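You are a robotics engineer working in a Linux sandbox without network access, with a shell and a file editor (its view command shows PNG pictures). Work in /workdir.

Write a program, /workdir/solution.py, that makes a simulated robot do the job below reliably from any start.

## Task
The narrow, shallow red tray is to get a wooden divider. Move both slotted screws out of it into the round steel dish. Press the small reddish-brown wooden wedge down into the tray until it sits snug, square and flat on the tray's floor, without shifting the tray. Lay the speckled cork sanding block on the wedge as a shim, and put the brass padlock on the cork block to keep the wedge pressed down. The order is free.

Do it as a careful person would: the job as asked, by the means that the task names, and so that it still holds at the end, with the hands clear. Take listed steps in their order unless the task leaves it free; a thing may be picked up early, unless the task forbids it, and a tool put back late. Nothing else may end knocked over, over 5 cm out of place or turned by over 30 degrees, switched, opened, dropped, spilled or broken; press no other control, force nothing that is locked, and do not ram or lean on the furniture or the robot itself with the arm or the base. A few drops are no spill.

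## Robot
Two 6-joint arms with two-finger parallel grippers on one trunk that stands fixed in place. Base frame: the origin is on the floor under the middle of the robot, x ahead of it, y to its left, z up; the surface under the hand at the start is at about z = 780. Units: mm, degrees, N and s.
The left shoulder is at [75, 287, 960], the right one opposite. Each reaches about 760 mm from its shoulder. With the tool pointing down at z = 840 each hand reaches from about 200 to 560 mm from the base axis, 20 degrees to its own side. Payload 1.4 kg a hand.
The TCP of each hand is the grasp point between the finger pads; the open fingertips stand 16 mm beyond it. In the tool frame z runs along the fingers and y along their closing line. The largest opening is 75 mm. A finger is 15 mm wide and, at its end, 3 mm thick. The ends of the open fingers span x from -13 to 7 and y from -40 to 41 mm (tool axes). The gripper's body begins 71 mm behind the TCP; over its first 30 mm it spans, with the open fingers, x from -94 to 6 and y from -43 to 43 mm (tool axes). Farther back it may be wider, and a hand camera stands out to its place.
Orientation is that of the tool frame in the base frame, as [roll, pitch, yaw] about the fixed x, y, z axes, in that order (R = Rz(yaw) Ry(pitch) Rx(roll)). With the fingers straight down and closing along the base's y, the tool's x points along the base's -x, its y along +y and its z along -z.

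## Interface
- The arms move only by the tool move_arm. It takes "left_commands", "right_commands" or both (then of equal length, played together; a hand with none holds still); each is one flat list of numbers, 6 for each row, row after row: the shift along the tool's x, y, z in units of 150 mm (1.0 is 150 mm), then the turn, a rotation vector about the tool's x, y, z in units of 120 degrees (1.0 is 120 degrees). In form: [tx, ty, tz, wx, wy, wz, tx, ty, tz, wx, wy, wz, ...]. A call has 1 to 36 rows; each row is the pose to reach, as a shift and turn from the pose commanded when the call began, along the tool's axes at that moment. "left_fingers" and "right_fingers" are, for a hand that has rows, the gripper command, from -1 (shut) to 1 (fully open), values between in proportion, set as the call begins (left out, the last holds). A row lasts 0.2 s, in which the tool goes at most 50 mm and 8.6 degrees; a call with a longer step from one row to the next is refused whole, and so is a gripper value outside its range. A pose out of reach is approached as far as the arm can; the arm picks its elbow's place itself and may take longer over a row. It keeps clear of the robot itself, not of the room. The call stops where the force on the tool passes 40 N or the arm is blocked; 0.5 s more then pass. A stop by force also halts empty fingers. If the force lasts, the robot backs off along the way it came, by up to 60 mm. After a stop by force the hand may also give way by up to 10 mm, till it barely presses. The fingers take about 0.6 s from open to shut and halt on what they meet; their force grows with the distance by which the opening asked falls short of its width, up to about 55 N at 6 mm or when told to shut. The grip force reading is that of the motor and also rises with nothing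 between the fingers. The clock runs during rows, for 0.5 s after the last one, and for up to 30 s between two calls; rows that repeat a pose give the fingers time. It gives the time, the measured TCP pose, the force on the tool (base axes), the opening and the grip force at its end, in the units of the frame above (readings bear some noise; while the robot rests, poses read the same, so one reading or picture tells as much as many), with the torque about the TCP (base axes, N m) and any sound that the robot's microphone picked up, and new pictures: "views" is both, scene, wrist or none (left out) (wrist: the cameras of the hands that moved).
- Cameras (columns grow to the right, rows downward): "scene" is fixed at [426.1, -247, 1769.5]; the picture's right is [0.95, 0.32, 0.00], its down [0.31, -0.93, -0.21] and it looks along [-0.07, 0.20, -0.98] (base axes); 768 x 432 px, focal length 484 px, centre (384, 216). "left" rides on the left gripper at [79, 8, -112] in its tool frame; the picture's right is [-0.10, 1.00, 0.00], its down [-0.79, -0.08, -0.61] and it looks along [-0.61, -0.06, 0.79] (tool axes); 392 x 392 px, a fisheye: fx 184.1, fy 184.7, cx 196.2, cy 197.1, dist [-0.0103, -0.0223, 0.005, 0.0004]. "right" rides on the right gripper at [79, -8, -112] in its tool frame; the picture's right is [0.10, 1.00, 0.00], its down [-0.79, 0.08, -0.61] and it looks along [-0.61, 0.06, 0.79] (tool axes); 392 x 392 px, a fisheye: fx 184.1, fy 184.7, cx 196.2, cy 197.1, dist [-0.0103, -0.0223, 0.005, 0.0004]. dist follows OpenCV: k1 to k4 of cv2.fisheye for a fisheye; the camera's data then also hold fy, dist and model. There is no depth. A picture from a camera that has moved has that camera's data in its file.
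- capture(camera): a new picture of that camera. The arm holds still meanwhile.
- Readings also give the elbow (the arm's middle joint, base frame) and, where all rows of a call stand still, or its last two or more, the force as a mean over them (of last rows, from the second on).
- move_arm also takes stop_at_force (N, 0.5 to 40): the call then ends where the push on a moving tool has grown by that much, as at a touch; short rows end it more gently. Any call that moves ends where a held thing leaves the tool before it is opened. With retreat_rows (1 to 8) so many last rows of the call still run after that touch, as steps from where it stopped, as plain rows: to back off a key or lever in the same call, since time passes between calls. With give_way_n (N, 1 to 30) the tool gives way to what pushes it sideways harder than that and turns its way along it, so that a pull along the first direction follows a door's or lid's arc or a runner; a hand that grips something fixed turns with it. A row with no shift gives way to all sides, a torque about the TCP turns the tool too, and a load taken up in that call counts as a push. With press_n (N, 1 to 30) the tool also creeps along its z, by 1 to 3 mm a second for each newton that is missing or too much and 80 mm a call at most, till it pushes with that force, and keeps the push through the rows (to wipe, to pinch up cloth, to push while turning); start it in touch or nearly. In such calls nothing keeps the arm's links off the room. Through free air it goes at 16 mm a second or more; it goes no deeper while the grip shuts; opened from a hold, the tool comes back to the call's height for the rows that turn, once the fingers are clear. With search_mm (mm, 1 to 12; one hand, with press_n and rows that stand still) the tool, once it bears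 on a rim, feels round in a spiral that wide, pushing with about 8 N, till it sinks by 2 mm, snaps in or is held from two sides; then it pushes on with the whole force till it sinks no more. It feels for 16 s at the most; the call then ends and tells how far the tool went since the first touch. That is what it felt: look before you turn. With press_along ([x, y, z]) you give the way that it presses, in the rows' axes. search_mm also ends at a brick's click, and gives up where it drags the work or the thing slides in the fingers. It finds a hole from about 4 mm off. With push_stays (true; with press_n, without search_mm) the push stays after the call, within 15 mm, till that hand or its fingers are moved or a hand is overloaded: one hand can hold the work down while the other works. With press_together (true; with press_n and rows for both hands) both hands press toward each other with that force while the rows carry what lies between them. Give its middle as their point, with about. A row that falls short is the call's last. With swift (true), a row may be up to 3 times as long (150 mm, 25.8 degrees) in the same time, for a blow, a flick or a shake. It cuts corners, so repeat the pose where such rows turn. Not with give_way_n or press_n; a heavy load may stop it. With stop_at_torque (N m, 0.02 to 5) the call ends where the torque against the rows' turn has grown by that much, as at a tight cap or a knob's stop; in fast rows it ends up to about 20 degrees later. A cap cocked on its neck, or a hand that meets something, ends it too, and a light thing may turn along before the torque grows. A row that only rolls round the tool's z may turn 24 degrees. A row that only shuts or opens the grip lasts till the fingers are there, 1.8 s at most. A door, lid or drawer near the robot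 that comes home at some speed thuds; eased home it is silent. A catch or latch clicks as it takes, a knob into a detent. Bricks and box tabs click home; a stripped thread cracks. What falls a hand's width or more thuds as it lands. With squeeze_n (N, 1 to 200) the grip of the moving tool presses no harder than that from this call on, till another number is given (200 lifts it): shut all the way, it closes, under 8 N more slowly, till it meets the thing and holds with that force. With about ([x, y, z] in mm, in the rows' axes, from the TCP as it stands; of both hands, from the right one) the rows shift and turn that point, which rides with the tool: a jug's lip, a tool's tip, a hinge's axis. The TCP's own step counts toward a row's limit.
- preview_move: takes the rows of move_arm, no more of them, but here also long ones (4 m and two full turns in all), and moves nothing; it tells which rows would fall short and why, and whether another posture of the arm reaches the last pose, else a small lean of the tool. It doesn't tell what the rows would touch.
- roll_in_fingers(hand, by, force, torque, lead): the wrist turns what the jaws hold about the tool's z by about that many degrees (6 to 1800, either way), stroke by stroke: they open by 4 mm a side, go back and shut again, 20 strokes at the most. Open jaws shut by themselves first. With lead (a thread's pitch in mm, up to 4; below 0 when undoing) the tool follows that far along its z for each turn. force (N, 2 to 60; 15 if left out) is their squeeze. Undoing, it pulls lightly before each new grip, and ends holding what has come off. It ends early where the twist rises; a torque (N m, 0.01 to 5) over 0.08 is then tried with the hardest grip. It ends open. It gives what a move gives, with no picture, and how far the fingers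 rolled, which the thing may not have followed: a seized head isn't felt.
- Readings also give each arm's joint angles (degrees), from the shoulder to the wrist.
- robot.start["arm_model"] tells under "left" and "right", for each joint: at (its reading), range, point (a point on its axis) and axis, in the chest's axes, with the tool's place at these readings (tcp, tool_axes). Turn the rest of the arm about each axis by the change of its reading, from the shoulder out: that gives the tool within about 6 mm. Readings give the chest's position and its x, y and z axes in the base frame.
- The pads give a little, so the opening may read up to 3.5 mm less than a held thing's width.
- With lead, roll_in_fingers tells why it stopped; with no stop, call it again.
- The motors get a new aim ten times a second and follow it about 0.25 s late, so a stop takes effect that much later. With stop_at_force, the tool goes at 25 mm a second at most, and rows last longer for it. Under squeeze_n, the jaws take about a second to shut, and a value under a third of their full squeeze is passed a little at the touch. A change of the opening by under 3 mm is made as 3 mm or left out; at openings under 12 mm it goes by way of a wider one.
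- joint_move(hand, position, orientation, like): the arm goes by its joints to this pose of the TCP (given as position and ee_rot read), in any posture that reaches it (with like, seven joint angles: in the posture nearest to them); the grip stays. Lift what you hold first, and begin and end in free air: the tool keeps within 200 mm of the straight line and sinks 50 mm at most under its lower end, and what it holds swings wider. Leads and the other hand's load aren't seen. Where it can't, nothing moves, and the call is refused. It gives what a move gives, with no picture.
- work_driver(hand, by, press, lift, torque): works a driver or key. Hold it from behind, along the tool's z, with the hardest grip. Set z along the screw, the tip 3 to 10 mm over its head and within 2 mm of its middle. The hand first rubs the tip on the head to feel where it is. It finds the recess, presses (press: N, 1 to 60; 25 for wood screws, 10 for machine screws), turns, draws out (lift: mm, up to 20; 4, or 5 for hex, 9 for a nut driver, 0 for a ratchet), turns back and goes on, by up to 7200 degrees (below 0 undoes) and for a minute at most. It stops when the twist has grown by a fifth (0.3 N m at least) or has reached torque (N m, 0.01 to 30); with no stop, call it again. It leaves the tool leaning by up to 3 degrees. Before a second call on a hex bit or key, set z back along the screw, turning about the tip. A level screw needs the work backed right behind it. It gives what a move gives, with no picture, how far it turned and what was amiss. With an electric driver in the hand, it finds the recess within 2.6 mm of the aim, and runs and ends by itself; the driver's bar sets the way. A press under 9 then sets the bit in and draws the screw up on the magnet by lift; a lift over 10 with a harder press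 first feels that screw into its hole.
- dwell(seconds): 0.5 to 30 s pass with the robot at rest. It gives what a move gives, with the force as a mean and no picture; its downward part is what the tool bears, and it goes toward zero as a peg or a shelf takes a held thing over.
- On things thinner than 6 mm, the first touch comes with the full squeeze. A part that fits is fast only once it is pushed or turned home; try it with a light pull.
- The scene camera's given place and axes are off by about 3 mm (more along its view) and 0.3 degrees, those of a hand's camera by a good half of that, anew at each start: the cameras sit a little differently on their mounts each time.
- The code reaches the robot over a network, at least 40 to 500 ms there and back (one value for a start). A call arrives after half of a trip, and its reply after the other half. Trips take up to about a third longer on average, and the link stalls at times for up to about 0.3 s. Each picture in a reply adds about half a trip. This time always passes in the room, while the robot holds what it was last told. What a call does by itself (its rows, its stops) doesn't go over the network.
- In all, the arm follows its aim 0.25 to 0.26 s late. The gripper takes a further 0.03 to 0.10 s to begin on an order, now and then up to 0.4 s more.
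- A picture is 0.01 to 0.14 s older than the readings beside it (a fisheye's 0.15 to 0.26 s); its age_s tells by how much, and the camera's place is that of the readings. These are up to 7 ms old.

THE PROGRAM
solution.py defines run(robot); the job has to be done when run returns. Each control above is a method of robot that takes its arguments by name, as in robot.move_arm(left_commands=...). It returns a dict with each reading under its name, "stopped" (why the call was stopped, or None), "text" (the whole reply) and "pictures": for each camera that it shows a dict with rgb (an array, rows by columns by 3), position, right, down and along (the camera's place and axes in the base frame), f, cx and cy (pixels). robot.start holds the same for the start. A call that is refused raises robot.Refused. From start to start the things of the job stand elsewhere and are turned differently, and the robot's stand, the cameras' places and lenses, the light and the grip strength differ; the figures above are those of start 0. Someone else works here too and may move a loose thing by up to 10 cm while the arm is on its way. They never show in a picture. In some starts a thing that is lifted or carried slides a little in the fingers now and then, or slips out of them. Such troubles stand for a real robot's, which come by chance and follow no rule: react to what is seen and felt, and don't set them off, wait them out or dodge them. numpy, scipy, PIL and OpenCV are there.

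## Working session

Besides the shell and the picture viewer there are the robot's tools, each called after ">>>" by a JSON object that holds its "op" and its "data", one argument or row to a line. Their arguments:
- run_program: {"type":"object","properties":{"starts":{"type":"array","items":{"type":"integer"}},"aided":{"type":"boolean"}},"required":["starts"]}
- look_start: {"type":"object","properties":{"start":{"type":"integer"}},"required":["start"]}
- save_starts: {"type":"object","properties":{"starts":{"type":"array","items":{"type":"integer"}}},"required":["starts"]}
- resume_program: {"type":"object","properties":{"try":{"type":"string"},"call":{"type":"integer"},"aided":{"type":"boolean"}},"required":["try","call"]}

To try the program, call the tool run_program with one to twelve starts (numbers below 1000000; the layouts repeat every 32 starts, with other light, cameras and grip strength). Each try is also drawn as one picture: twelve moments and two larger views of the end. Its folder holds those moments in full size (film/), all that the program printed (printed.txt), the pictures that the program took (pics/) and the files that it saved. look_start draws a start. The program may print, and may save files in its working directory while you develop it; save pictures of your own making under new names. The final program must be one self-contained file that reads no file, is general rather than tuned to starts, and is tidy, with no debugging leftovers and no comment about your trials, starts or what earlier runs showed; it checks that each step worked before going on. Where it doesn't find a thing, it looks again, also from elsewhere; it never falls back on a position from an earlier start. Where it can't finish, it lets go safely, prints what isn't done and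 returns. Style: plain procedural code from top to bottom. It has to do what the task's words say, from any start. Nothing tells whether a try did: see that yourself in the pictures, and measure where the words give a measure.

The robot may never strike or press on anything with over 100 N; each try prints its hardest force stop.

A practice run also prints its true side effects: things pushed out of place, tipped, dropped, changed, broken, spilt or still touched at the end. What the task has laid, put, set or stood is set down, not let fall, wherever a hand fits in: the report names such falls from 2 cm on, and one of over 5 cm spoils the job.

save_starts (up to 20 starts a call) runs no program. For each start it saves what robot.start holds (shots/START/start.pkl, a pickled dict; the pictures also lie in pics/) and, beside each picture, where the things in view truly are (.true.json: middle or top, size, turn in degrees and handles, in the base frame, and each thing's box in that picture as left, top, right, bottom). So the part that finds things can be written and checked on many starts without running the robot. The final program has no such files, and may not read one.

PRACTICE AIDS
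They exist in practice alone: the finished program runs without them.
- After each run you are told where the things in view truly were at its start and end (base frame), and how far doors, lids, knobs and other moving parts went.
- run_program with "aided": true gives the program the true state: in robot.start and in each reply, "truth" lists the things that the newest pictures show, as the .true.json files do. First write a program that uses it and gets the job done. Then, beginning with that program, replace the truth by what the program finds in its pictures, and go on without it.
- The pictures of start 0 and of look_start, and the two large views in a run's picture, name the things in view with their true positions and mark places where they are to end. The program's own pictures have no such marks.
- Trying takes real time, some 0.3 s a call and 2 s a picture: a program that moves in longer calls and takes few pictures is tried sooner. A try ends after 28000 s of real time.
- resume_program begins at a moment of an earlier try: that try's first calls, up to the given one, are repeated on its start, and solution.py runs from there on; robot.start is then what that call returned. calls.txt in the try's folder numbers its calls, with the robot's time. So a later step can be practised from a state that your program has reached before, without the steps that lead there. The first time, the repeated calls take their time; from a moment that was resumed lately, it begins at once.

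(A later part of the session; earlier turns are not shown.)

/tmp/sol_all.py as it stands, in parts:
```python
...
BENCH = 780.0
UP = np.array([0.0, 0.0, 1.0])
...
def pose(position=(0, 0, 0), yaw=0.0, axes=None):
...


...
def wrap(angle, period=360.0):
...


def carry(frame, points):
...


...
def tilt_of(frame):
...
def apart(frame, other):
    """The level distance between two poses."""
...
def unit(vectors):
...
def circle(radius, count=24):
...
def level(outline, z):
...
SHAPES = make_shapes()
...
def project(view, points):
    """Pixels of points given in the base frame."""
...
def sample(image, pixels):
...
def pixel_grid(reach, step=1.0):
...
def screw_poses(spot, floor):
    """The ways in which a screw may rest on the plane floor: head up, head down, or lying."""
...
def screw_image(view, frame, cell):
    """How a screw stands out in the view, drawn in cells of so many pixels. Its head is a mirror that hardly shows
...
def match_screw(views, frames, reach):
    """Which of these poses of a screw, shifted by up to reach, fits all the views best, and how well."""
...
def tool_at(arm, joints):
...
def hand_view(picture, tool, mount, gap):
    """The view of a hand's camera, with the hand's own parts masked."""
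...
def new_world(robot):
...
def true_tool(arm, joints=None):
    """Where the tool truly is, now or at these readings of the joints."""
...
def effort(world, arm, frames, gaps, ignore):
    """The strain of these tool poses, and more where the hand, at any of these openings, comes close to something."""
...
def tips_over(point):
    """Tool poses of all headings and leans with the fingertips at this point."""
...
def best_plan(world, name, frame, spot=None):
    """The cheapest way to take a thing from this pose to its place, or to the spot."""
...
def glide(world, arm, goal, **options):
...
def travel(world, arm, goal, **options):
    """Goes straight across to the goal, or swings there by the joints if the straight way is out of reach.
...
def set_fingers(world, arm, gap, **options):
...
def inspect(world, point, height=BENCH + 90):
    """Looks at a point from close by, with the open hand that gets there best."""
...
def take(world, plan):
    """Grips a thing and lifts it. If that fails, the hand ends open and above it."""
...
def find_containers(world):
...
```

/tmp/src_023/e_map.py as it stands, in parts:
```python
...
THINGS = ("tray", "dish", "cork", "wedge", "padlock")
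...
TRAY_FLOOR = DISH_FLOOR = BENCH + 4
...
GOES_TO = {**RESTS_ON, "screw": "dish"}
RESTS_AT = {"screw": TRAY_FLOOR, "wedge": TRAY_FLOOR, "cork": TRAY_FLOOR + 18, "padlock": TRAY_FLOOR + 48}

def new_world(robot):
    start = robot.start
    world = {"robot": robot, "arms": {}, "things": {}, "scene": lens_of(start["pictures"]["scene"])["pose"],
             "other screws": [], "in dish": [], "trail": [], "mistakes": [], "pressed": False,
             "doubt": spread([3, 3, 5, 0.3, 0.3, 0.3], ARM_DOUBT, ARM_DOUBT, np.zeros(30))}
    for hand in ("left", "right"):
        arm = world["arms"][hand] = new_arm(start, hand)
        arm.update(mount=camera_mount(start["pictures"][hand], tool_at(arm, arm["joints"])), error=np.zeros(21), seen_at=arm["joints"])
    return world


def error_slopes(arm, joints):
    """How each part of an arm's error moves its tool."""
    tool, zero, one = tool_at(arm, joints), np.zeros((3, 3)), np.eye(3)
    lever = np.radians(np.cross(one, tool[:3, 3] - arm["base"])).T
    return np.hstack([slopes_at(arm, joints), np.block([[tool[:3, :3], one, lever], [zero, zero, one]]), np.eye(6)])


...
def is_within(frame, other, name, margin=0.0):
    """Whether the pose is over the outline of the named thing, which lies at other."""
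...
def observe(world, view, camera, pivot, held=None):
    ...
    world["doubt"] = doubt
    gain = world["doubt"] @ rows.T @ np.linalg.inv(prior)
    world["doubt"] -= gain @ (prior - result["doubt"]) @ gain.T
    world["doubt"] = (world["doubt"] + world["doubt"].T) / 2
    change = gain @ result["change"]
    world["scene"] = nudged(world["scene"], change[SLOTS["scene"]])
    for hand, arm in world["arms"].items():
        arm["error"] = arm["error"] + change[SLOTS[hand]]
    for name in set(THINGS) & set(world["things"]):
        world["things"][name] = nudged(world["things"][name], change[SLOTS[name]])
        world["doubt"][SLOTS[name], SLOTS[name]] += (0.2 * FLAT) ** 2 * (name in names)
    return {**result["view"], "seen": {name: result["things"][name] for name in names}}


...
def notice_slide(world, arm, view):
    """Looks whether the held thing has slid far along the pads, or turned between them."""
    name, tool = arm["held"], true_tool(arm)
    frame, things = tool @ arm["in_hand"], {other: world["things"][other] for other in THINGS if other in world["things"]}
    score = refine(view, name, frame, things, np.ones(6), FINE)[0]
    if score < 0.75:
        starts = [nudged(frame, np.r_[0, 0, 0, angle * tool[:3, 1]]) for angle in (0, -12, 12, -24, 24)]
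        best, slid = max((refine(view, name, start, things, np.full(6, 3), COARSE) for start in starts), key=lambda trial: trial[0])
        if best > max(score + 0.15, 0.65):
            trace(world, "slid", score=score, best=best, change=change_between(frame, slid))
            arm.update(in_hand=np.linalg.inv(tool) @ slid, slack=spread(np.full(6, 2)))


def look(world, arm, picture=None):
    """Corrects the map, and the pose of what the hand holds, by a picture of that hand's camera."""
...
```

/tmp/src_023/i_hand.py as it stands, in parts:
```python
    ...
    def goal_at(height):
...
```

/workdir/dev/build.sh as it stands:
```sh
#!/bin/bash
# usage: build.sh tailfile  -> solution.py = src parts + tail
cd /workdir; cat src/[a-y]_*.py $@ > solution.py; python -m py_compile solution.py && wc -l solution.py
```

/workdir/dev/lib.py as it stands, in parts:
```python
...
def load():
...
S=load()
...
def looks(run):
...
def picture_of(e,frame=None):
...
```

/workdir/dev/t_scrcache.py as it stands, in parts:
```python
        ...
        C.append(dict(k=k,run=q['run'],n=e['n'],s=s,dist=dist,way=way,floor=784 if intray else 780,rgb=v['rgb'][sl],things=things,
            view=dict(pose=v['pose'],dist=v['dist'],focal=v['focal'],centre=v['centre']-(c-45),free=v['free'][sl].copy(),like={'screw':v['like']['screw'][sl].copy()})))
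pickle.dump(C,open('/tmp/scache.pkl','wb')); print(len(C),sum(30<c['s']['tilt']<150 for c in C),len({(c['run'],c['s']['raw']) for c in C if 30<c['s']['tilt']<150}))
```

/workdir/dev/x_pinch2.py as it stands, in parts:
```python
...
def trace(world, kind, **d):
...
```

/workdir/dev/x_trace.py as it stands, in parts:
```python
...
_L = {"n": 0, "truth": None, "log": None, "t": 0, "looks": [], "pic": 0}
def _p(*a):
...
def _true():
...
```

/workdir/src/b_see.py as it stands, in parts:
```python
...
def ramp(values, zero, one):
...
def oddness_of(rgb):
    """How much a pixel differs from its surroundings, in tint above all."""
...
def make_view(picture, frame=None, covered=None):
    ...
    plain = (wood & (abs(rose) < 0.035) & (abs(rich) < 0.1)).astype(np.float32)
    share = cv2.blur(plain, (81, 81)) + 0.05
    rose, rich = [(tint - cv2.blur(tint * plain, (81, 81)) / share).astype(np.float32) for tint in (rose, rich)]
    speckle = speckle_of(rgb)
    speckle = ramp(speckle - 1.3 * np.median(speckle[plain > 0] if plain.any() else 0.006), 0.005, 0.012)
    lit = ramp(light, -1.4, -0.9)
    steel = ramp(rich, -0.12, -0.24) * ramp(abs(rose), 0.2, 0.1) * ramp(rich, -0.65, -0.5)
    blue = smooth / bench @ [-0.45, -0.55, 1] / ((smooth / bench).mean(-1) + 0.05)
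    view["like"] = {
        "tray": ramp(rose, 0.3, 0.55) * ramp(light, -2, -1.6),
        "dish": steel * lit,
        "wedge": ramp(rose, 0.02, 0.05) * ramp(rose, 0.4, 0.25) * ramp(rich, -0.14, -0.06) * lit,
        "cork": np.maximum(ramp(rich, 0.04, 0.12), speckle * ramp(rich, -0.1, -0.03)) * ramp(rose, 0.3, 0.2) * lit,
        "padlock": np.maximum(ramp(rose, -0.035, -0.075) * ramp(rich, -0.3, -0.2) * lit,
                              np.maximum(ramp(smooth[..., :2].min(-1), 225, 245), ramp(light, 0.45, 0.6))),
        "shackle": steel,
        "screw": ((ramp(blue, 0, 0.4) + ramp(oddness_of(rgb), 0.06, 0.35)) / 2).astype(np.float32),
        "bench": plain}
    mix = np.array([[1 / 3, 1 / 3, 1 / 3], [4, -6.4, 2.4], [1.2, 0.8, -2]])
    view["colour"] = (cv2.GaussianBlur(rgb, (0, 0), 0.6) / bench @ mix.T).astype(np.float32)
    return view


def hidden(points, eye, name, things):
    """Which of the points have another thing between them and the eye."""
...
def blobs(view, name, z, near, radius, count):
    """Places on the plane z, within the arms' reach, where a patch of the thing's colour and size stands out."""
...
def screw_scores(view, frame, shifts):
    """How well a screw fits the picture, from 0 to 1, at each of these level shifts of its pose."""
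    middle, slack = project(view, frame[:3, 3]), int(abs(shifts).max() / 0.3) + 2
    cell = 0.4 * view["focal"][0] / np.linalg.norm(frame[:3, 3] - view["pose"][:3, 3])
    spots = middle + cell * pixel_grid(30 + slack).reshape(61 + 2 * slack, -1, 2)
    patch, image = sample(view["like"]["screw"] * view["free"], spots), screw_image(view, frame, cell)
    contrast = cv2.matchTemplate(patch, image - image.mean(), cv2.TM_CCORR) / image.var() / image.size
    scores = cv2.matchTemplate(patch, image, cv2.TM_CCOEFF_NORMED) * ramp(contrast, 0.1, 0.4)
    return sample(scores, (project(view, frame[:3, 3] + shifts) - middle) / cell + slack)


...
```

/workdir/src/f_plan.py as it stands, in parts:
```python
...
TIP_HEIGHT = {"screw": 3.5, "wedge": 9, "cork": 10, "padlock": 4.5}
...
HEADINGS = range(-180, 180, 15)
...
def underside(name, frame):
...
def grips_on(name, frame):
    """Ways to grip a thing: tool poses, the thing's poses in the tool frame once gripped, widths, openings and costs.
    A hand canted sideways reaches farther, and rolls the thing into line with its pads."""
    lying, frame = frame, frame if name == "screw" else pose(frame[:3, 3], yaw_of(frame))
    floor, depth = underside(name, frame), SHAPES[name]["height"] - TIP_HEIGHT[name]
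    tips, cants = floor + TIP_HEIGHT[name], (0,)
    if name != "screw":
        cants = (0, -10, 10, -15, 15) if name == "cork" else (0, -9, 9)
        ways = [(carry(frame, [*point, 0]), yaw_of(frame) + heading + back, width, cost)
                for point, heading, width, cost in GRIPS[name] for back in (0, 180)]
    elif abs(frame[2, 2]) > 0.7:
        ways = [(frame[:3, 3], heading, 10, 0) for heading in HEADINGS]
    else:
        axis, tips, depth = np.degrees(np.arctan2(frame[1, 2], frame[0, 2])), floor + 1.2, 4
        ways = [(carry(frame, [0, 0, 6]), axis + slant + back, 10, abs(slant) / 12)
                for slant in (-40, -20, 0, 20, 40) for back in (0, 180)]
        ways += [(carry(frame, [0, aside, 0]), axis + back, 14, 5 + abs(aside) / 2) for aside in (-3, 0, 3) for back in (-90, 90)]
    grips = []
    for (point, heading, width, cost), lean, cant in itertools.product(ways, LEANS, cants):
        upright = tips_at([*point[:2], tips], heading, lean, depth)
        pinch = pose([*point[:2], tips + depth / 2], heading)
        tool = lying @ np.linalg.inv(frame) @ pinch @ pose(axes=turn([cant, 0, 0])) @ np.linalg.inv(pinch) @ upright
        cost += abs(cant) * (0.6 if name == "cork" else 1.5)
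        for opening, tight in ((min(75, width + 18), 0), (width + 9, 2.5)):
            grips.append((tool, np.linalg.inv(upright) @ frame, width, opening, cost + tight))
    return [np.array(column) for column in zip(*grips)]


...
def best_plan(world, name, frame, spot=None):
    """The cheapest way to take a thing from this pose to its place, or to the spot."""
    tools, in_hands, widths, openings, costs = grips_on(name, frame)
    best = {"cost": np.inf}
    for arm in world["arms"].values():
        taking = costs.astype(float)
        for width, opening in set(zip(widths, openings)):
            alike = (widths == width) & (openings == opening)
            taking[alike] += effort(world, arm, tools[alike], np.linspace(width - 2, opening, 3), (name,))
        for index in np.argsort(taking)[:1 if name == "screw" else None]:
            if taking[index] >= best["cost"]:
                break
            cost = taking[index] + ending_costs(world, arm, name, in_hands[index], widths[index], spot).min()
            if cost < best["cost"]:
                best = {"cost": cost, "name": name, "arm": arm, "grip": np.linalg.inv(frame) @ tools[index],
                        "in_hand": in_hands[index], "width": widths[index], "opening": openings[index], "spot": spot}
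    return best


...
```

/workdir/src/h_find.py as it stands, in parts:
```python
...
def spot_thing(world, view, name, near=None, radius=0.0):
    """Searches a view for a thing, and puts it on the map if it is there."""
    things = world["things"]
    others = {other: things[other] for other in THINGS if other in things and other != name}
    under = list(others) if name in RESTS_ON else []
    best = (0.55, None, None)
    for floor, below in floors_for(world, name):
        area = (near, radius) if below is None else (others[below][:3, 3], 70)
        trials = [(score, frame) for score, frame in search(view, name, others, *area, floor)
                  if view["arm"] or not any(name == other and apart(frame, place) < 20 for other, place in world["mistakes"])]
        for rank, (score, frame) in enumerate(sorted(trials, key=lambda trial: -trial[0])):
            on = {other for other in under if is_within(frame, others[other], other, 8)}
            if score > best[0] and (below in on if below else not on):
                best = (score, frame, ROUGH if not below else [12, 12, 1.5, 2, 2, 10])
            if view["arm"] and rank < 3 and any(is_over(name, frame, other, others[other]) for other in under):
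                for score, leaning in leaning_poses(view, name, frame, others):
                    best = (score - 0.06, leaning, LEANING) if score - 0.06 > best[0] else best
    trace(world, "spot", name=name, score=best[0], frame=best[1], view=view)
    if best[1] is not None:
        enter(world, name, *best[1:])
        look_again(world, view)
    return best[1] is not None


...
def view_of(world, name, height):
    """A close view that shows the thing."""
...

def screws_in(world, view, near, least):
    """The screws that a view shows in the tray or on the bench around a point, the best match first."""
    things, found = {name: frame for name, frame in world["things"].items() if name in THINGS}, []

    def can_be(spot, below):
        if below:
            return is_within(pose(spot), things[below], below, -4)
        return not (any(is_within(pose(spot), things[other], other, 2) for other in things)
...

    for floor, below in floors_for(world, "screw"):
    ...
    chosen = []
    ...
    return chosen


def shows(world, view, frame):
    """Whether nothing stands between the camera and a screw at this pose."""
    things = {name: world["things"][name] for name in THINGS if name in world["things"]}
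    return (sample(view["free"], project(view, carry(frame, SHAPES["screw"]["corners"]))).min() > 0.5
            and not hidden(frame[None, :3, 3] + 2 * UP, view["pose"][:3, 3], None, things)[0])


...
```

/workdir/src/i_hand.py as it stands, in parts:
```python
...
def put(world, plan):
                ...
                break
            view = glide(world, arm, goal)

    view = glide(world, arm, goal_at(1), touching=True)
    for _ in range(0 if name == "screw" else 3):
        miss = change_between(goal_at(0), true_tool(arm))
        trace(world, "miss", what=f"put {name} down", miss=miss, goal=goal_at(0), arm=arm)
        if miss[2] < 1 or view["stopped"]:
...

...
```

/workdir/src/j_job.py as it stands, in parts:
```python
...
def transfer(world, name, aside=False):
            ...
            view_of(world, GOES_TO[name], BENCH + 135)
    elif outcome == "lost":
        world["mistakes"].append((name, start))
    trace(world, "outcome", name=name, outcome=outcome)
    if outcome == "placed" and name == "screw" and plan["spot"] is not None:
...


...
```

View /tmp/m.png

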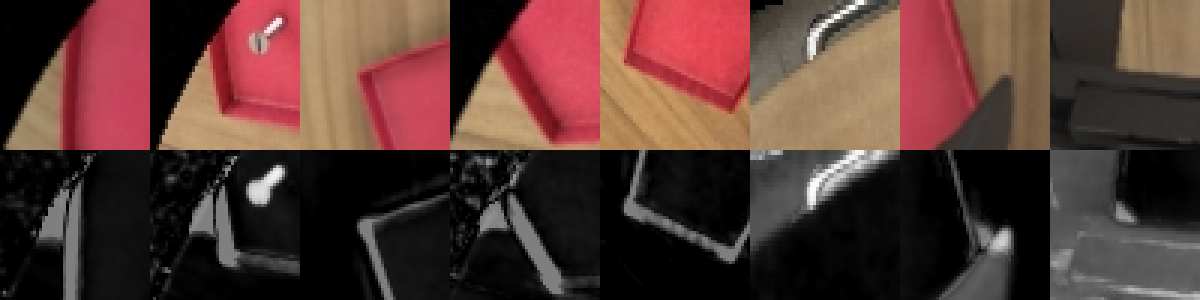

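```bash
cd /workdir/dev; cat > /tmp/v.py <<'EOF'
import sys; sys.path.insert(0,'/workdir/dev')
from lib import *
C=pickle.load(open('/tmp/scache.pkl','rb'))
def cls(t): return 0 if t<30 else 2 if t>150 else 1
def contrast(view,frame):
    middle=S.project(view,frame[:3,3]); cell=.4*view['focal'][0]/np.linalg.norm(frame[:3,3]-view['pose'][:3,3])
    patch=S.sample(view['like']['screw']*view['free'],middle+cell*S.pixel_grid(30).reshape(61,-1,2)); im=S.screw_image(view,frame,cell)
    return ((im-im.mean())*patch).mean()/im.var(), patch[im>.5*im.max()].mean()
rng=np.random.default_rng(0); idx=rng.permutation(len(C))
sub=[C[i] for i in idx if cls(C[i]['s']['tilt'])==1][:200]+[C[i] for i in idx if cls(C[i]['s']['tilt'])==0][:200]
R=[]
for c in sub:
    s,T=S.match_screw([c['view']],S.screw_poses(c['s']['c'],c['floor']),8); R.append((cls(c['s']['tilt']),c['floor'],*contrast(c['view'],T)))
R=np.array(R)
for k in (0,1):
  for f in (780,784):
    r=R[(R[:,0]==k)&(R[:,1]==f)]
    if len(r): print(k,f,len(r),np.percentile(r[:,2:],[0,2,10,50,90],axis=0).T)
for d,n,loc in [('016_start3',27,(17,-29,1)),('017_start27',15,(46,-29,1)),('016_start12',40,(-60,-25,5)),('017_start29',27,(28,-30,1)),('017_start23',28,(61,-3,1)),('016_start16',4,(121,-24,-3)),('016_start12',41,(-8,38,-3)),('016_start12',41,(136,2,0))]:
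    e=[e for e in pickle.load(open(f'/workdir/runs/{d}/looks.pkl','rb')) if e['n']==n][0]
    v=S.hand_view(picture_of(e),e['pose']@np.linalg.inv(e['mount']),e['mount'],e['gap'])
    s,T=S.match_screw([v],S.screw_poses(S.carry(e['seen']['tray'],loc),784),3); print(round(s,2),np.array(contrast(v,T)))
EOF
python /tmp/v.py
```

```text
0 784 200 [[0.57 0.75 0.88 0.97 1.04]
 [0.56 0.67 0.74 0.83 0.87]]
1 780 11 [[0.4  0.43 0.52 0.68 0.92]
 [0.39 0.42 0.52 0.61 0.8 ]]
1 784 189 [[0.31 0.46 0.6  0.83 1.12]
 [0.24 0.39 0.51 0.7  0.85]]
0.84 [0.61 0.45]
0.79 [0.65 0.48]
0.77 [0.41 0.38]
0.74 [0.59 0.49]
0.7 [0.6  0.42]
0.83 [0.69 0.58]
0.79 [0.5  0.35]
0.75 [0.48 0.39]
```

```bash
cd /workdir/dev; sed -i "s/like={'screw':v\['like'\]\['screw'\]\[sl\].copy()}/like={n:v['like'][n][sl].copy() for n in ('screw','tray')}/" t_scrcache.py; python t_scrcache.py; cat > /tmp/v.py <<'EOF'
import sys; sys.path.insert(0,'/workdir/dev')
from lib import *
C=pickle.load(open('/tmp/scache.pkl','rb'))
def cls(t): return 0 if t<30 else 2 if t>150 else 1
rng=np.random.default_rng(0); idx=rng.permutation(len(C))
sub=[C[i] for i in idx if cls(C[i]['s']['tilt'])==1][:300]+[C[i] for i in idx if cls(C[i]['s']['tilt'])==0][:150]
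FV=[]
for d,n,loc in [('016_start3',27,(17,-29,1)),('017_start27',15,(46,-29,1)),('016_start12',40,(-60,-25,5)),('017_start29',27,(28,-30,1)),('017_start23',28,(61,-3,1))]:
    e=[e for e in pickle.load(open(f'/workdir/runs/{d}/looks.pkl','rb')) if e['n']==n][0]
    FV.append((S.hand_view(picture_of(e),e['pose']@np.linalg.inv(e['mount']),e['mount'],e['gap']),S.carry(e['seen']['tray'],loc)))
for k in (0,.5,1):
    mod=lambda v:{**v,'like':{'screw':(v['like']['screw']*(1-k*v['like']['tray'])).astype(np.float32)}}
    R=[]
    for c in sub:
        s,T=S.match_screw([mod(c['view'])],S.screw_poses(c['s']['c'],c['floor']),8)
        R.append((cls(c['s']['tilt']),cls(S.tilt_of(T)),np.linalg.norm((T[:3,3]-c['s']['c'])[:2]),s,np.degrees(np.arccos(-c['way'][2]))))
    R=np.array(R); print('k',k,[round(float(S.match_screw([mod(v)],S.screw_poses(p,784),3)[0]),2) for v,p in FV])
    for kk in (0,1):
      for lo,hi in ((0,52),(52,90)):
        r=R[(R[:,0]==kk)&(R[:,4]>=lo)&(R[:,4]<hi)]
        print('  ',kk,lo,len(r),'right',np.mean(r[:,1]==kk).round(2),'err',np.percentile(r[:,2],[50,80,90]).round(1),'score',np.percentile(r[:,3],[0,5,20,50]).round(2))
EOF
python /tmp/v.py
```

```text
1312 722 147
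k 0 [0.84, 0.79, 0.77, 0.74, 0.7]
   0 0 116 right 1.0 err [0.9 1.3 1.5] score [0.82 0.93 0.95 0.96]
   0 52 34 right 1.0 err [1.4 2.  2.4] score [0.71 0.82 0.86 0.93]
   1 0 190 right 0.96 err [1.4 2.9 3.9] score [0.37 0.67 0.79 0.9 ]
   1 52 110 right 0.97 err [2.2 5.  8.3] score [0.48 0.66 0.74 0.82]
k 0.5 [0.6, 0.58, 0.44, 0.46, 0.46]
   0 0 116 right 0.99 err [0.9 1.3 1.6] score [0.83 0.97 0.97 0.98]
   0 52 34 right 0.88 err [1.2 2.1 2.4] score [0.76 0.87 0.92 0.95]
   1 0 190 right 1.0 err [1.4 2.8 3.7] score [0.37 0.65 0.8  0.89]
   1 52 110 right 0.99 err [2.2 4.4 6.4] score [0.15 0.56 0.74 0.85]
k 1 [0.0, 0.0, 0.0, 0.0, 0.0]
   0 0 116 right 0.85 err [0.9 1.6 2.3] score [0.8  0.95 0.96 0.96]
   0 52 34 right 0.56 err [1.3 3.  5. ] score [0.71 0.82 0.89 0.93]
   1 0 190 right 0.94 err [2.  4.  6.8] score [0.   0.   0.62 0.78]
   1 52 110 right 0.94 err [2.2 4.8 6.5] score [0.   0.04 0.56 0.78]
```

```bash
cd /workdir; python - <<'EOF'
p='src/b_see.py'; s=open(p).read()
s=s.replace('''    view["like"] = {
        "tray": ramp(rose, 0.3, 0.55) * ramp(light, -2, -1.6),
''','''    paint = ramp(rose, 0.3, 0.55) * ramp(light, -2, -1.6)
    view["like"] = {
        "tray": paint,
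''')
s=s.replace('''"screw": ((ramp(blue, 0, 0.4) + ramp(oddness_of(rgb), 0.06, 0.35)) / 2).astype(np.float32),''','''"screw": ((ramp(blue, 0, 0.4) + ramp(oddness_of(rgb), 0.06, 0.35)) * (0.5 - 0.2 * paint)).astype(np.float32),''')
open(p,'w').write(s)
EOF
cd dev; python t_scrcache.py; cat > /tmp/v.py <<'EOF'
import sys; sys.path.insert(0,'/workdir/dev')
from lib import *
C=pickle.load(open('/tmp/scache.pkl','rb'))
def cls(t): return 0 if t<30 else 2 if t>150 else 1
rng=np.random.default_rng(0); idx=rng.permutation(len(C))
sub=[C[i] for i in idx if cls(C[i]['s']['tilt'])==1][:300]+[C[i] for i in idx if cls(C[i]['s']['tilt'])==0][:400]
R=[]
for c in sub:
    P=S.screw_poses(c['s']['c'],c['floor'])
    s,T=S.match_screw([c['view']],P,8); s0,T0=S.match_screw([c['view']],P[:1],8)
    R.append((cls(c['s']['tilt']),cls(S.tilt_of(T)),np.linalg.norm((T[:3,3]-c['s']['c'])[:2]),s,s0,np.linalg.norm((T0[:3,3]-c['s']['c'])[:2]),np.degrees(np.arccos(-c['way'][2]))))
R=np.array(R)
for k in (0,1):
  for lo,hi in ((0,45),(45,55),(55,90)):
    r=R[(R[:,0]==k)&(R[:,6]>=lo)&(R[:,6]<hi)]
    print(k,lo,len(r),'right',np.mean(r[:,1]==k).round(2),'score',np.percentile(r[:,3],[0,5,50]).round(2),'standing score',np.percentile(r[:,4],[0,5,50,95,100]).round(2),'gain',np.percentile(r[:,3]-r[:,4],[0,5,50,95,100]).round(2))
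EOF
python /tmp/v.py; python t_scrfalse.py 016 017 022 | cut -c1-60
```

```text
1312 722 147
0 0 215 right 1.0 score [0.8  0.96 0.98] standing score [0.8  0.96 0.98 0.99 0.99] gain [0. 0. 0. 0. 0.]
0 45 116 right 0.98 score [0.78 0.96 0.97] standing score [0.78 0.96 0.97 0.98 0.99] gain [0.   0.   0.   0.   0.01]
0 55 69 right 0.93 score [0.67 0.79 0.94] standing score [0.67 0.76 0.94 0.97 0.98] gain [0.   0.   0.   0.01 0.07]
1 0 101 right 1.0 score [0.37 0.63 0.93] standing score [0.11 0.21 0.73 0.84 0.86] gain [0.05 0.07 0.19 0.63 0.74]
1 45 124 right 1.0 score [0.22 0.71 0.86] standing score [0.04 0.15 0.69 0.86 0.9 ] gain [0.04 0.07 0.17 0.71 0.78]
1 55 75 right 0.99 score [0.27 0.63 0.85] standing score [0.   0.07 0.61 0.76 0.81] gain [0.03 0.1  0.25 0.69 0.88]
false, tray
   0.8 True 99 016_start3 27 [ 20. -29.   1.]
   0.76 True 41 017_start27 15 [ 48. -30.   1.]
   0.74 True 99 016_start3 27 [ 40. -29.   1.]
   0.66 True 99 017_start23 28 [61. 25.  1.]
   0.62 True 99 017_start29 27 [ 29. -31.   1.]
   0.6 True 99 017_start23 28 [61. -4.  1.]
false, bench
   0.86 False 99 016_start12 41 [-8. 39. -3.]
   0.83 False 99 016_start16 4 [121. -24.  -3.]
   0.82 False 99 016_start12 40 [-9. 38. -3.]
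   0.81 False 99 016_start16 16 [121. -26.  -3.]
   0.81 False 67 022_start8 5 [ 79. -32.  -3.]
   0.76 False 99 016_start12 41 [136.   2.   0.]
   0.76 False 47 017_start27 4 [ 47. -40.  -3.]
   0.75 False 99 016_start12 40 [124.   8.  -3.]
   0.75 False 46 016_start3 15 [50. 38. -3.]
   0.72 False 99 016_start3 27 [46. 38. -3.]
   0.72 False 99 016_start3 27 [-21.  38.  -3.]
   0.7 False 52 022_start8 4 [55. 39. -3.]
133
   0.75 78 022_start46 13
   0.83 78 022_start46 12
   0.88 78 022_start46 22
   0.89 78 022_start8 21
   0.9 78 022_start21 17
   0.91 78 022_start21 28
   0.92 78 022_start8 21
   0.93 0 016_start21 20
   0.94 0 017_start31 4
   0.94 78 022_start8 13
   0.94 78 022_start8 20
   0.95 0 016_start21 4
   0.95 0 016_start22 15
   0.95 0 017_start25 4
```

```bash
cd /workdir; python - <<'EOF'
p='src/b_see.py'; s=open(p).read()
s=s.replace("ramp(contrast, 0.1, 0.4)","ramp(contrast, 0.15, 0.45)")
open(p,'w').write(s)

p='src/h_find.py'; s=open(p).read()
i=s.index('def screws_in(')
s=s[:i]+'''def screws_in(world, view, near, below):
    """What looks like a screw in a view, in the tray or else on the bench around a point, the best match first."""
    things, floor = fixed_things(world), TRAY_FLOOR if below else BENCH

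    def can_be(spot):
        if below:
            return is_within(pose(spot), things[below], below, -4)
        return not (any(is_within(pose(spot), things[other], other, 5) for other in things)
                    or hidden(spot + level(circle(2, 4), 0), view["pose"][:3, 3], None, things).any())

    spots = [spot for spot in blobs(view, "screw", floor + 5, near, 130, 80) if can_be(spot)]
    trials = [match_screw([view], screw_poses(spot, floor), 8) for spot in spots[:8]]
    chosen = []
    for score, frame in sorted(trials, key=lambda trial: -trial[0]):
        if score > 0.55 and can_be(frame[:3, 3]) and all(apart(frame, other) > 10 for _, other in chosen):
            chosen.append((score, frame))
    trace(world, "screws", found=chosen, view=view)
    return chosen


def shows(world, view, frame):
    """Whether nothing stands between the camera and a screw at this pose."""
    return (sample(view["free"], project(view, carry(frame, SHAPES["screw"]["corners"]))).min() > 0.5
            and not hidden(frame[None, :3, 3] + 2 * UP, view["pose"][:3, 3], None, fixed_things(world))[0])


def earlier_views(world):
    """The views in which the screw was studied, placed by the tray as the map has that now."""
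    return [{**view, "pose": world["things"]["tray"] @ np.linalg.inv(view["seen"]["tray"]) @ view["pose"]}
            for view in world["screw views"] if "tray" in view["seen"]]


def study_screw(world, frame):
    """One view can mislead about a screw that has fallen over, so this matches it in views from several sides.
    Gives how well it fits, and its pose."""
    for shift in level(circle(55, 3), 0):
        view = inspect(world, frame[:3, 3] + shift, BENCH + 70)
        if shows(world, view, frame):
            world["screw views"].append(view)
    views = earlier_views(world) or world["screw views"][-1:]
    return match_screw(views, screw_poses(frame[:3, 3], underside("screw", frame)), 10) if views else (0.0, frame)


def sure_screws(world, view, near, places):
    """The screws that a view shows in these places, if the first of them bears a closer look."""
    for below in places:
        found = screws_in(world, view, near, below)
        for score, frame in found[:2]:
            world["screw views"] = []
            if score < 0.92 or tilt_of(frame) > 30:
                score, frame = study_screw(world, frame)
                trace(world, "screws", found=[(score, frame)], view=view)
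            if score > (0.65 if below else 0.78):
                return [frame] + [other for fit, other in found if fit > 0.7 and apart(other, frame) > 11]
    return []


def sight_screw(world, view):
    """Whether the view shows the screw resting as the map has it. Corrects its place."""
    frame, studied = world["things"]["screw"], earlier_views(world) if "tray" in view["seen"] else []
    if not shows(world, view, frame):
        return bool(studied)
    frame = match_screw(studied + [view], [frame], 8)[1]
    score = match_screw([view], [frame], 2)[0]
    trace(world, "screw", score=score, frame=frame)
    if studied or score > 0.65:
        world["things"]["screw"] = frame
    if world["screw views"]:
        return score > 0.35
    return score > max(0.4, match_screw([view], screw_poses(frame[:3, 3], underside("screw", frame)), 8)[0] - 0.05)


def find_screws(world):
    """The screws in the tray. If one is missing, it is sought where it may have been left, and all around."""
    view = view_of(world, "tray", BENCH + 90)
    middle = world["things"]["tray"][:3, 3]
    screws = sure_screws(world, view, middle, ["tray"])
    for point in [*world["trail"], middle, *(middle + level(circle(110, 6), 0))]:
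        if screws or len(world["in dish"]) >= 2:
            break
        screws = sure_screws(world, inspect(world, point, BENCH + 80), point, ["tray", None])
    return screws
'''
s=s.replace('''    others = {other: things[other] for other in THINGS if other in things and other != name}
''','''    others = {other: frame for other, frame in big_things(world).items() if other != name}
''').replace("fixed_things","big_things")
open(p,'w').write(s)

p='src/e_map.py'; s=open(p).read()
s=s.replace('''"other screws": [], "in dish": [], "trail": [], "mistakes": [], "pressed": False,
''','''"other screws": [], "screw views": [], "in dish": [], "trail": [], "mistakes": [], "failed grips": [],
             "pressed": False, ''').replace('''False,              "doubt"''','''False, "doubt"''')
s=s.replace('''def error_slopes(''','''def big_things(world):
    return {name: world["things"][name] for name in THINGS if name in world["things"]}


def error_slopes(''')
s=s.replace('''    things = {name: world["things"][name] for name in THINGS if name in world["things"]}
    shifts, moved = {}, set()
''','''    things, shifts, moved = big_things(world), {}, set()
''')
s=s.replace('''{other: world["things"][other] for other in THINGS if other in world["things"]}''','big_things(world)')
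s=s.replace('''    for name in set(THINGS) & set(world["things"]):
''','''    for name in things:
''')
s=s.replace('''RESTS_AT = {"screw": TRAY_FLOOR, "wedge": TRAY_FLOOR, "cork"''','''RESTS_AT = {"cork"''')
open(p,'w').write(s)

p='src/f_plan.py'; s=open(p).read()
s=s.replace('''    tips, cants = floor + TIP_HEIGHT[name], (0,)
''','''    tips, cants, margins = floor + TIP_HEIGHT[name], (0,), (18, 9)
''')
i=s.index('        axis, tips, depth = '); j=s.index('    grips = []')
s=s[:i]+'''        # A lying screw is pinched by its shank, across it if the arm can.
        axis, tips, depth, margins = np.degrees(np.arctan2(frame[1, 2], frame[0, 2])), floor + 1.6, 4, (7, 3.5)
        ways = [(frame[:3, 3], axis + heading, min(10 + abs(wrap(heading, 180)) / 5, 16), (wrap(heading, 180) / 25) ** 2)
                for heading in HEADINGS]
'''+s[j:]
s=s.replace('''        for opening, tight in ((min(75, width + 18), 0), (width + 9, 2.5)):
            grips.append((tool, np.linalg.inv(upright) @ frame, width, opening, cost + tight))
''','''        for margin, tight in zip(margins, (0, 2.5)):
            grips.append((tool, np.linalg.inv(upright) @ frame, width, min(75, width + margin), cost + tight))
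''')
s=s.replace('''    best = {"cost": np.inf}
    for arm in world["arms"].values():
''','''    for failed in world["failed grips"]:
        near = np.linalg.norm(tools[:, :3, 3] - failed[:3, 3], axis=1) < 25
        costs = costs + 2 * near * ((tools[:, :3, :3] * failed[:3, :3]).sum((1, 2)) > 2.9)
    best = {"cost": np.inf}
    for arm in world["arms"].values():
''')
s=s.replace('''np.linspace(width - 2, opening, 3), (name,))''','''np.linspace(width - 6, opening, 4), (name,))''')
open(p,'w').write(s)

p='src/j_job.py'; s=open(p).read()
s=s.replace('''    elif outcome == "lost":
        world["mistakes"].append((name, start))
''','''    elif outcome != "moved":
        world["failed grips"].append(start @ plan["grip"])
        if outcome == "lost":
            world["mistakes"].append((name, start))
''')
open(p,'w').write(s)

p='src/i_hand.py'; s=open(p).read()
s=s.replace('''            view = glide(world, arm, goal)

    view = glide(world, arm, goal_at(1), touching=True)
''','''            view = glide(world, arm, goal)
        if below and np.linalg.norm(miss[:3]) > 15:
            return "no place"

    view = glide(world, arm, goal_at(1), touching=True)
''')
open(p,'w').write(s)
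EOF
grep -n "RESTS_AT\|floors_for" src/*.py; sed -n 18,26p src/e_map.py
```

```text
src/e_map.py:17:RESTS_AT = {"cork": TRAY_FLOOR + 18, "padlock": TRAY_FLOOR + 48}
src/f_plan.py:122:    middle = pose([*wedge_middle(world)[:2], RESTS_AT[name] + height / 2], yaw_of(tray))
src/h_find.py:8:def floors_for(world, name):
src/h_find.py:40:    for floor, below in floors_for(world, name):


def new_world(robot):
    start = robot.start
    world = {"robot": robot, "arms": {}, "things": {}, "scene": lens_of(start["pictures"]["scene"])["pose"],
             "other screws": [], "screw views": [], "in dish": [], "trail": [], "mistakes": [], "failed grips": [],
             "pressed": False, "doubt": spread([3, 3, 5, 0.3, 0.3, 0.3], ARM_DOUBT, ARM_DOUBT, np.zeros(30))}
    for hand in ("left", "right"):
        arm = world["arms"][hand] = new_arm(start, hand)
```

```bash
cd /workdir; cat > dev/x_pinch3.py <<'EOF'
def _pinch_run(robot):
    world = new_world(robot)
    find_containers(world)
    rng = np.random.default_rng(int(abs(world["arms"]["left"]["mount"][0, 3]) * 1e4))
    def drop_at_home(arm, along):
        F = tips_over(carry(world["things"]["tray"], [along, 0, 9])); c = effort(world, arm, F, [10], ("screw",)) + rng.uniform(0, 6, len(F))
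        travel(world, arm, F[c.argmin()])
        set_fingers(world, arm, arm["gap"] + 11); arm["held"] = None
    side_now = 1
    for i in range(14):
        view = view_of(world, "tray", BENCH + 90); tray = world["things"]["tray"]
        found = screws_in(world, view, tray[:3, 3], "tray"); found = [f for f in found if f[0] > .65]
        if not found: _p("NOPLAN none found"); break
        side_now = -side_now
        found.sort(key=lambda f: -side_now * carry(np.linalg.inv(tray), f[1][:3, 3])[0])
        score, T = found[0]; world["screw views"] = []
        if score < .92 or tilt_of(T) > 30: score, T = study_screw(world, T); trace(world, "screws", found=[(score, T)], view=view)
        world["things"]["screw"] = T; world["other screws"] = [o for s, o in found if s > .7 and apart(o, T) > 11]
        plan = best_plan(world, "screw", T); trace(world, "plan", name="screw", plan=plan)
        if not np.isfinite(plan["cost"]): _p("NOPLAN", carry(np.linalg.inv(tray), T[:3, 3])); world["things"].pop("screw"); continue
        G = T @ plan["grip"]; side = G[:3, 1]; fwd = np.cross(side, UP); lying = abs(T[2, 2]) < .7
        before = _true().get("tray"); arm = plan["arm"]
        out = take(world, plan); gap = arm["gap"]
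        ax = np.degrees(np.arccos(np.clip(unit(T[:2, 2]) @ fwd[:2], -1, 1))) if lying else -1
        if "origin" in plan:
            m = _L["grip_at"][:3, 3] - (plan["origin"] @ plan["grip"])[:3, 3]; after = _true().get("tray")
            _p("PINCH", f"{T[2,2]:.1f} {180-tilt_of(G):.0f} {m@fwd:.1f} {m@side:.1f} {m[2]:.1f} {plan['opening']:.0f} {ax:.0f} {_L['grip_gap']} {gap} {out}", f"{apart(before[0], after[0]):.0f}" if before and after else "?")
        else: _p("PINCH", f"{T[2,2]:.1f} {180-tilt_of(G):.0f} - - - {plan['opening']:.0f} {ax:.0f} - - {out} ?")
        if out == "held": drop_at_home(arm, 25 * side_now)
        elif out != "moved": world["failed grips"].append(G)
        world["things"].pop("screw", None); world["other screws"] = []
_run = _pinch_run
_trace = trace
def trace(world, kind, **d):
    if kind == "grip": _L["grip_at"] = true_tool(d["arm"]); _L["grip_gap"] = d["arm"]["gap"]
    _trace(world, kind, **d)
_send = send
def send(robot, arm, aims, **k):
    j0, aim0 = arm["joints"], arm["joints"] + arm["lag"]
    r = _send(robot, arm, aims, **k)
    if arm["joints"] is not j0 and tool_at(arm, arm["joints"])[2, 3] < 840:
        with np.printoptions(precision=2): _p("      send", "aim", (aims[-1] - aim0) if len(aims) else 0, "got", arm["joints"] - j0, "lag", arm["lag"], "dz", f"{tool_at(arm, arm['joints'])[2,3]-tool_at(arm, j0)[2,3]:.1f}")
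    return r
EOF
sed -i 's/"sq"\$10/"op"$10/g' dev/pin; dev/build.sh dev/x_trace.py dev/x_pinch3.py
```

```text
1832 solution.py
```

>>> {"op": "run_program", "data": {
  "starts": [8,21,46,3],
  "aided": true
}}

```text
start 8: the program ran to its end; ended at 431 s after 147 calls; force stops 0; side effects: none; picture: runs/023_start8/film.png
truly, at the start (base frame, mm): slotted screw middle [530.0, -170.0, 791.0], turned -136.0 degrees; steel dish middle [501.0, 62.0, 790.0], turned 5.0 degrees; slotted screw middle [498.0, -202.0, 791.0], turned -136.0 degrees; wood offcut middle [396.0, -67.0, 789.0], turned -102.0 degrees; screw tray top [516.0, -184.0, 784.0], turned -136.0 degrees; sanding block middle [490.0, -325.0, 795.0], turned -20.0 degrees; padlock middle [391.0, 93.0, 787.0], turned 139.0 degrees; red screw tray middle [516.0, -184.0, 786.0], turned -136.0 degrees; stay nut middle [492.0, 43.0, 788.0], turned 55.0 degrees; stay nut middle [489.0, 79.0, 788.0], turned 30.0 degrees; stay nut middle [522.0, 64.0, 788.0], turned 5.0 degrees; middle bench drawer middle [440.0, 10.0, 650.0], slid to 0.0 (shut 0.0, open 328.0); hardwood block middle [640.0, -435.0, 805.0], turned -177.0 degrees; right bench drawer middle [440.0, -484.0, 650.0], slid to 0.0 (shut 0.0, open 328.0)
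truly, at the end (base frame, mm): slotted screw middle [545.0, -185.0, 787.0], turned 152.0 degrees; steel dish middle [501.0, 62.0, 790.0], turned 5.0 degrees; slotted screw middle [538.0, -166.0, 791.0], turned 52.0 degrees; wood offcut middle [396.0, -67.0, 789.0], turned -102.0 degrees; screw tray top [517.0, -185.0, 784.0], turned -136.0 degrees; sanding block middle [490.0, -325.0, 795.0], turned -20.0 degrees; padlock middle [391.0, 93.0, 787.0], turned 139.0 degrees; red screw tray middle [517.0, -185.0, 786.0], turned -136.0 degrees; stay nut middle [492.0, 43.0, 788.0], turned 55.0 degrees; stay nut middle [522.0, 64.0, 788.0], turned 5.0 degrees; stay nut middle [489.0, 79.0, 788.0], turned 30.0 degrees; middle bench drawer middle [440.0, 10.0, 650.0], slid to 0.0 (shut 0.0, open 328.0); hardwood block middle [640.0, -435.0, 805.0], turned -177.0 degrees; key plate middle [760.0, -395.0, 782.0], turned -168.0 degrees; key plate middle [815.0, -395.0, 782.0], turned -133.0 degrees; right bench drawer middle [440.0, -484.0, 650.0], slid to 0.0 (shut 0.0, open 328.0)
truly, parts that move: middle bench drawer slides from 0 (shut) to 328 (open) mm: 0 at the start, 0 to 0 on the way, 0 at the end; right bench drawer slides from 0 (shut) to 328 (open) mm: 0 at the start, 0 to 0 on the way, 0 at the end; left bench drawer slides from 0 (shut) to 328 (open) mm: 0 at the start, 0 to 0 on the way, 0 at the end; near latch rod of the blue locker door slides from 0 (shut) to 16 (open) mm: 0 at the start, 0 to 0 on the way, 0 at the end
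calls 147 t 431.0

start 21: the program ran to its end; ended at 224 s after 81 calls; force stops 0; side effects: none; picture: runs/023_start21/film.png
truly, at the start (base frame, mm): slotted screw middle [595.0, -34.0, 791.0], turned 157.0 degrees; steel dish middle [541.0, 126.0, 790.0], turned 173.0 degrees; slotted screw middle [554.0, -16.0, 791.0], turned 157.0 degrees; wood offcut middle [418.0, -83.0, 789.0], turned -178.0 degrees; screw tray top [577.0, -26.0, 784.0], turned 157.0 degrees; sanding block middle [435.0, -175.0, 795.0], turned -159.0 degrees; padlock middle [424.0, 0.0, 787.0], turned 36.0 degrees; stay nut middle [520.0, 128.0, 788.0], turned 173.0 degrees; stay nut middle [549.0, 106.0, 788.0], turned -162.0 degrees; stay nut middle [554.0, 143.0, 788.0], turned -137.0 degrees; red screw tray middle [577.0, -26.0, 786.0], turned 157.0 degrees; middle bench drawer middle [490.0, 110.0, 650.0], slid to 0.0 (shut 0.0, open 328.0)
truly, at the end (base frame, mm): slotted screw middle [607.0, -49.0, 787.0], turned 179.0 degrees; steel dish middle [541.0, 126.0, 790.0], turned 173.0 degrees; slotted screw middle [639.0, -37.0, 788.0], turned 154.0 degrees; wood offcut middle [418.0, -83.0, 789.0], turned -178.0 degrees; screw tray top [582.0, -32.0, 784.0], turned 157.0 degrees; sanding block middle [435.0, -175.0, 795.0], turned -159.0 degrees; padlock middle [424.0, 0.0, 787.0], turned 36.0 degrees; red screw tray middle [582.0, -32.0, 786.0], turned 157.0 degrees; stay nut middle [549.0, 106.0, 788.0], turned -162.0 degrees; stay nut middle [520.0, 128.0, 788.0], turned 173.0 degrees; stay nut middle [554.0, 143.0, 788.0], turned -137.0 degrees; middle bench drawer middle [490.0, 110.0, 650.0], slid to 0.0 (shut 0.0, open 328.0); near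 latch rod of the blue locker door middle [712.0, 312.0, 793.0], slid to 0.0 (shut 0.0, open 16.0); hardwood block middle [690.0, -335.0, 805.0], turned -177.0 degrees; right bench drawer middle [490.0, -384.0, 650.0], slid to 0.0 (shut 0.0, open 328.0); key plate middle [810.0, -295.0, 782.0], turned -168.0 degrees
truly, parts that move: middle bench drawer slides from 0 (shut) to 328 (open) mm: 0 at the start, 0 to 0 on the way, 0 at the end; left bench drawer slides from 0 (shut) to 328 (open) mm: 0 at the start, 0 to 0 on the way, 0 at the end; right bench drawer slides from 0 (shut) to 328 (open) mm: 0 at the start, 0 to 0 on the way, 0 at the end; near latch rod of the blue locker door slides from 0 (shut) to 16 (open) mm: 0 at the start, 0 to 0 on the way, 0 at the end; latch spindle of the blue locker door turns from 0 (shut) to 60 (open) degrees: 0 at the start, 0 to 0 on the way, 0 at the end
calls 81 t 224.3

start 46: the program ran to its end; ended at 421 s after 145 calls; force stops 0; side effects: none; picture: runs/023_start46/film.png
truly, at the start (base frame, mm): slotted screw middle [521.0, -143.0, 791.0], turned 45.0 degrees; steel dish middle [535.0, 37.0, 790.0], turned 95.0 degrees; slotted screw middle [553.0, -112.0, 791.0], turned 45.0 degrees; wood offcut middle [352.0, -197.0, 789.0], turned -4.0 degrees; screw tray top [535.0, -129.0, 784.0], turned 45.0 degrees; sanding block middle [383.0, -312.0, 795.0], turned -59.0 degrees; padlock middle [325.0, 34.0, 787.0], turned 28.0 degrees; stay nut middle [518.0, 25.0, 788.0], turned 120.0 degrees; stay nut middle [533.0, 58.0, 788.0], turned 95.0 degrees; red screw tray middle [535.0, -129.0, 786.0], turned 45.0 degrees; stay nut middle [554.0, 28.0, 788.0], turned 145.0 degrees;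 middle bench drawer middle [440.0, 10.0, 650.0], slid to 0.0 (shut 0.0, open 328.0); hardwood block middle [640.0, -435.0, 805.0], turned -177.0 degrees
truly, at the end (base frame, mm): slotted screw middle [534.0, -112.0, 787.0], turned -20.0 degrees; steel dish middle [535.0, 37.0, 790.0], turned 95.0 degrees; slotted screw middle [576.0, -107.0, 787.0], turned -122.0 degrees; wood offcut middle [352.0, -197.0, 789.0], turned -4.0 degrees; screw tray top [538.0, -123.0, 784.0], turned 45.0 degrees; sanding block middle [383.0, -312.0, 795.0], turned -59.0 degrees; padlock middle [325.0, 34.0, 787.0], turned 28.0 degrees; red screw tray middle [538.0, -123.0, 786.0], turned 45.0 degrees; stay nut middle [554.0, 28.0, 788.0], turned 145.0 degrees; stay nut middle [518.0, 25.0, 788.0], turned 120.0 degrees; stay nut middle [533.0, 58.0, 788.0], turned 95.0 degrees; middle bench drawer middle [440.0, 10.0, 650.0], slid to 0.0 (shut 0.0, open 328.0); near latch rod of the blue locker door middle [662.0, 212.0, 793.0], slid to 0.0 (shut 0.0, open 16.0); hardwood block middle [640.0, -435.0, 805.0], turned -177.0 degrees; key plate middle [760.0, -395.0, 782.0], turned -168.0 degrees; left bench drawer middle [441.0, 503.0, 650.0], slid to 0.0 (shut 0.0, open 328.0)
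truly, parts that move: middle bench drawer slides from 0 (shut) to 328 (open) mm: 0 at the start, 0 to 0 on the way, 0 at the end; left bench drawer slides from 0 (shut) to 328 (open) mm: 0 at the start, 0 to 0 on the way, 0 at the end; right bench drawer slides from 0 (shut) to 328 (open) mm: 0 at the start, 0 to 0 on the way, 0 at the end; near latch rod of the blue locker door slides from 0 (shut) to 16 (open) mm: 0 at the start, 0 to 0 on the way, 0 at the end
calls 145 t 420.7

start 3: the program ran to its end; ended at 403 s after 146 calls; force stops 0; side effects: none; picture: runs/023_start3/film.png
truly, at the start (base frame, mm): slotted screw middle [507.0, -127.0, 791.0], turned 17.0 degrees; steel dish middle [479.0, 55.0, 790.0], turned -174.0 degrees; slotted screw middle [550.0, -114.0, 791.0], turned 17.0 degrees; wood offcut middle [314.0, -205.0, 789.0], turned 88.0 degrees; screw tray top [526.0, -121.0, 784.0], turned 17.0 degrees; sanding block middle [418.0, -268.0, 795.0], turned 35.0 degrees; padlock middle [363.0, -24.0, 787.0], turned -142.0 degrees; stay nut middle [458.0, 53.0, 788.0], turned -174.0 degrees; stay nut middle [492.0, 38.0, 788.0], turned -149.0 degrees; stay nut middle [487.0, 74.0, 788.0], turned -124.0 degrees; red screw tray middle [526.0, -121.0, 786.0], turned 17.0 degrees; middle bench drawer middle [440.0, 10.0, 650.0], slid to 0.0 (shut 0.0, open 328.0); hardwood block middle [640.0, -435.0, 805.0], turned -177.0 degrees; right bench drawer middle [440.0, -484.0, 650.0], slid to 0.0 (shut 0.0, open 328.0)
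truly, at the end (base frame, mm): slotted screw middle [494.0, -122.0, 787.0], turned 20.0 degrees; steel dish middle [479.0, 55.0, 790.0], turned -174.0 degrees; slotted screw middle [559.0, -96.0, 788.0], turned 60.0 degrees; wood offcut middle [314.0, -205.0, 789.0], turned 88.0 degrees; screw tray top [525.0, -122.0, 784.0], turned 17.0 degrees; sanding block middle [418.0, -268.0, 795.0], turned 35.0 degrees; padlock middle [363.0, -24.0, 787.0], turned -142.0 degrees; red screw tray middle [525.0, -122.0, 786.0], turned 17.0 degrees; stay nut middle [492.0, 38.0, 788.0], turned -149.0 degrees; stay nut middle [458.0, 53.0, 788.0], turned -174.0 degrees; stay nut middle [487.0, 74.0, 788.0], turned -124.0 degrees; middle bench drawer middle [440.0, 10.0, 650.0], slid to 0.0 (shut 0.0, open 328.0); hardwood block middle [640.0, -435.0, 805.0], turned -177.0 degrees; near latch rod of the blue locker door middle [662.0, 212.0, 793.0], slid to 0.0 (shut 0.0, open 16.0); left bench drawer middle [441.0, 503.0, 650.0], slid to 0.0 (shut 0.0, open 328.0); right bench drawer middle [440.0, -484.0, 650.0], slid to 0.0 (shut 0.0, open 328.0)
truly, parts that move: middle bench drawer slides from 0 (shut) to 328 (open) mm: 0 at the start, 0 to 0 on the way, 0 at the end; right bench drawer slides from 0 (shut) to 328 (open) mm: 0 at the start, 0 to 0 on the way, 0 at the end; left bench drawer slides from 0 (shut) to 328 (open) mm: 0 at the start, 0 to 0 on the way, 0 at the end; near latch rod of the blue locker door slides from 0 (shut) to 16 (open) mm: 0 at the start, 0 to 0 on the way, 0 at the end
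calls 146 t 403.0
```

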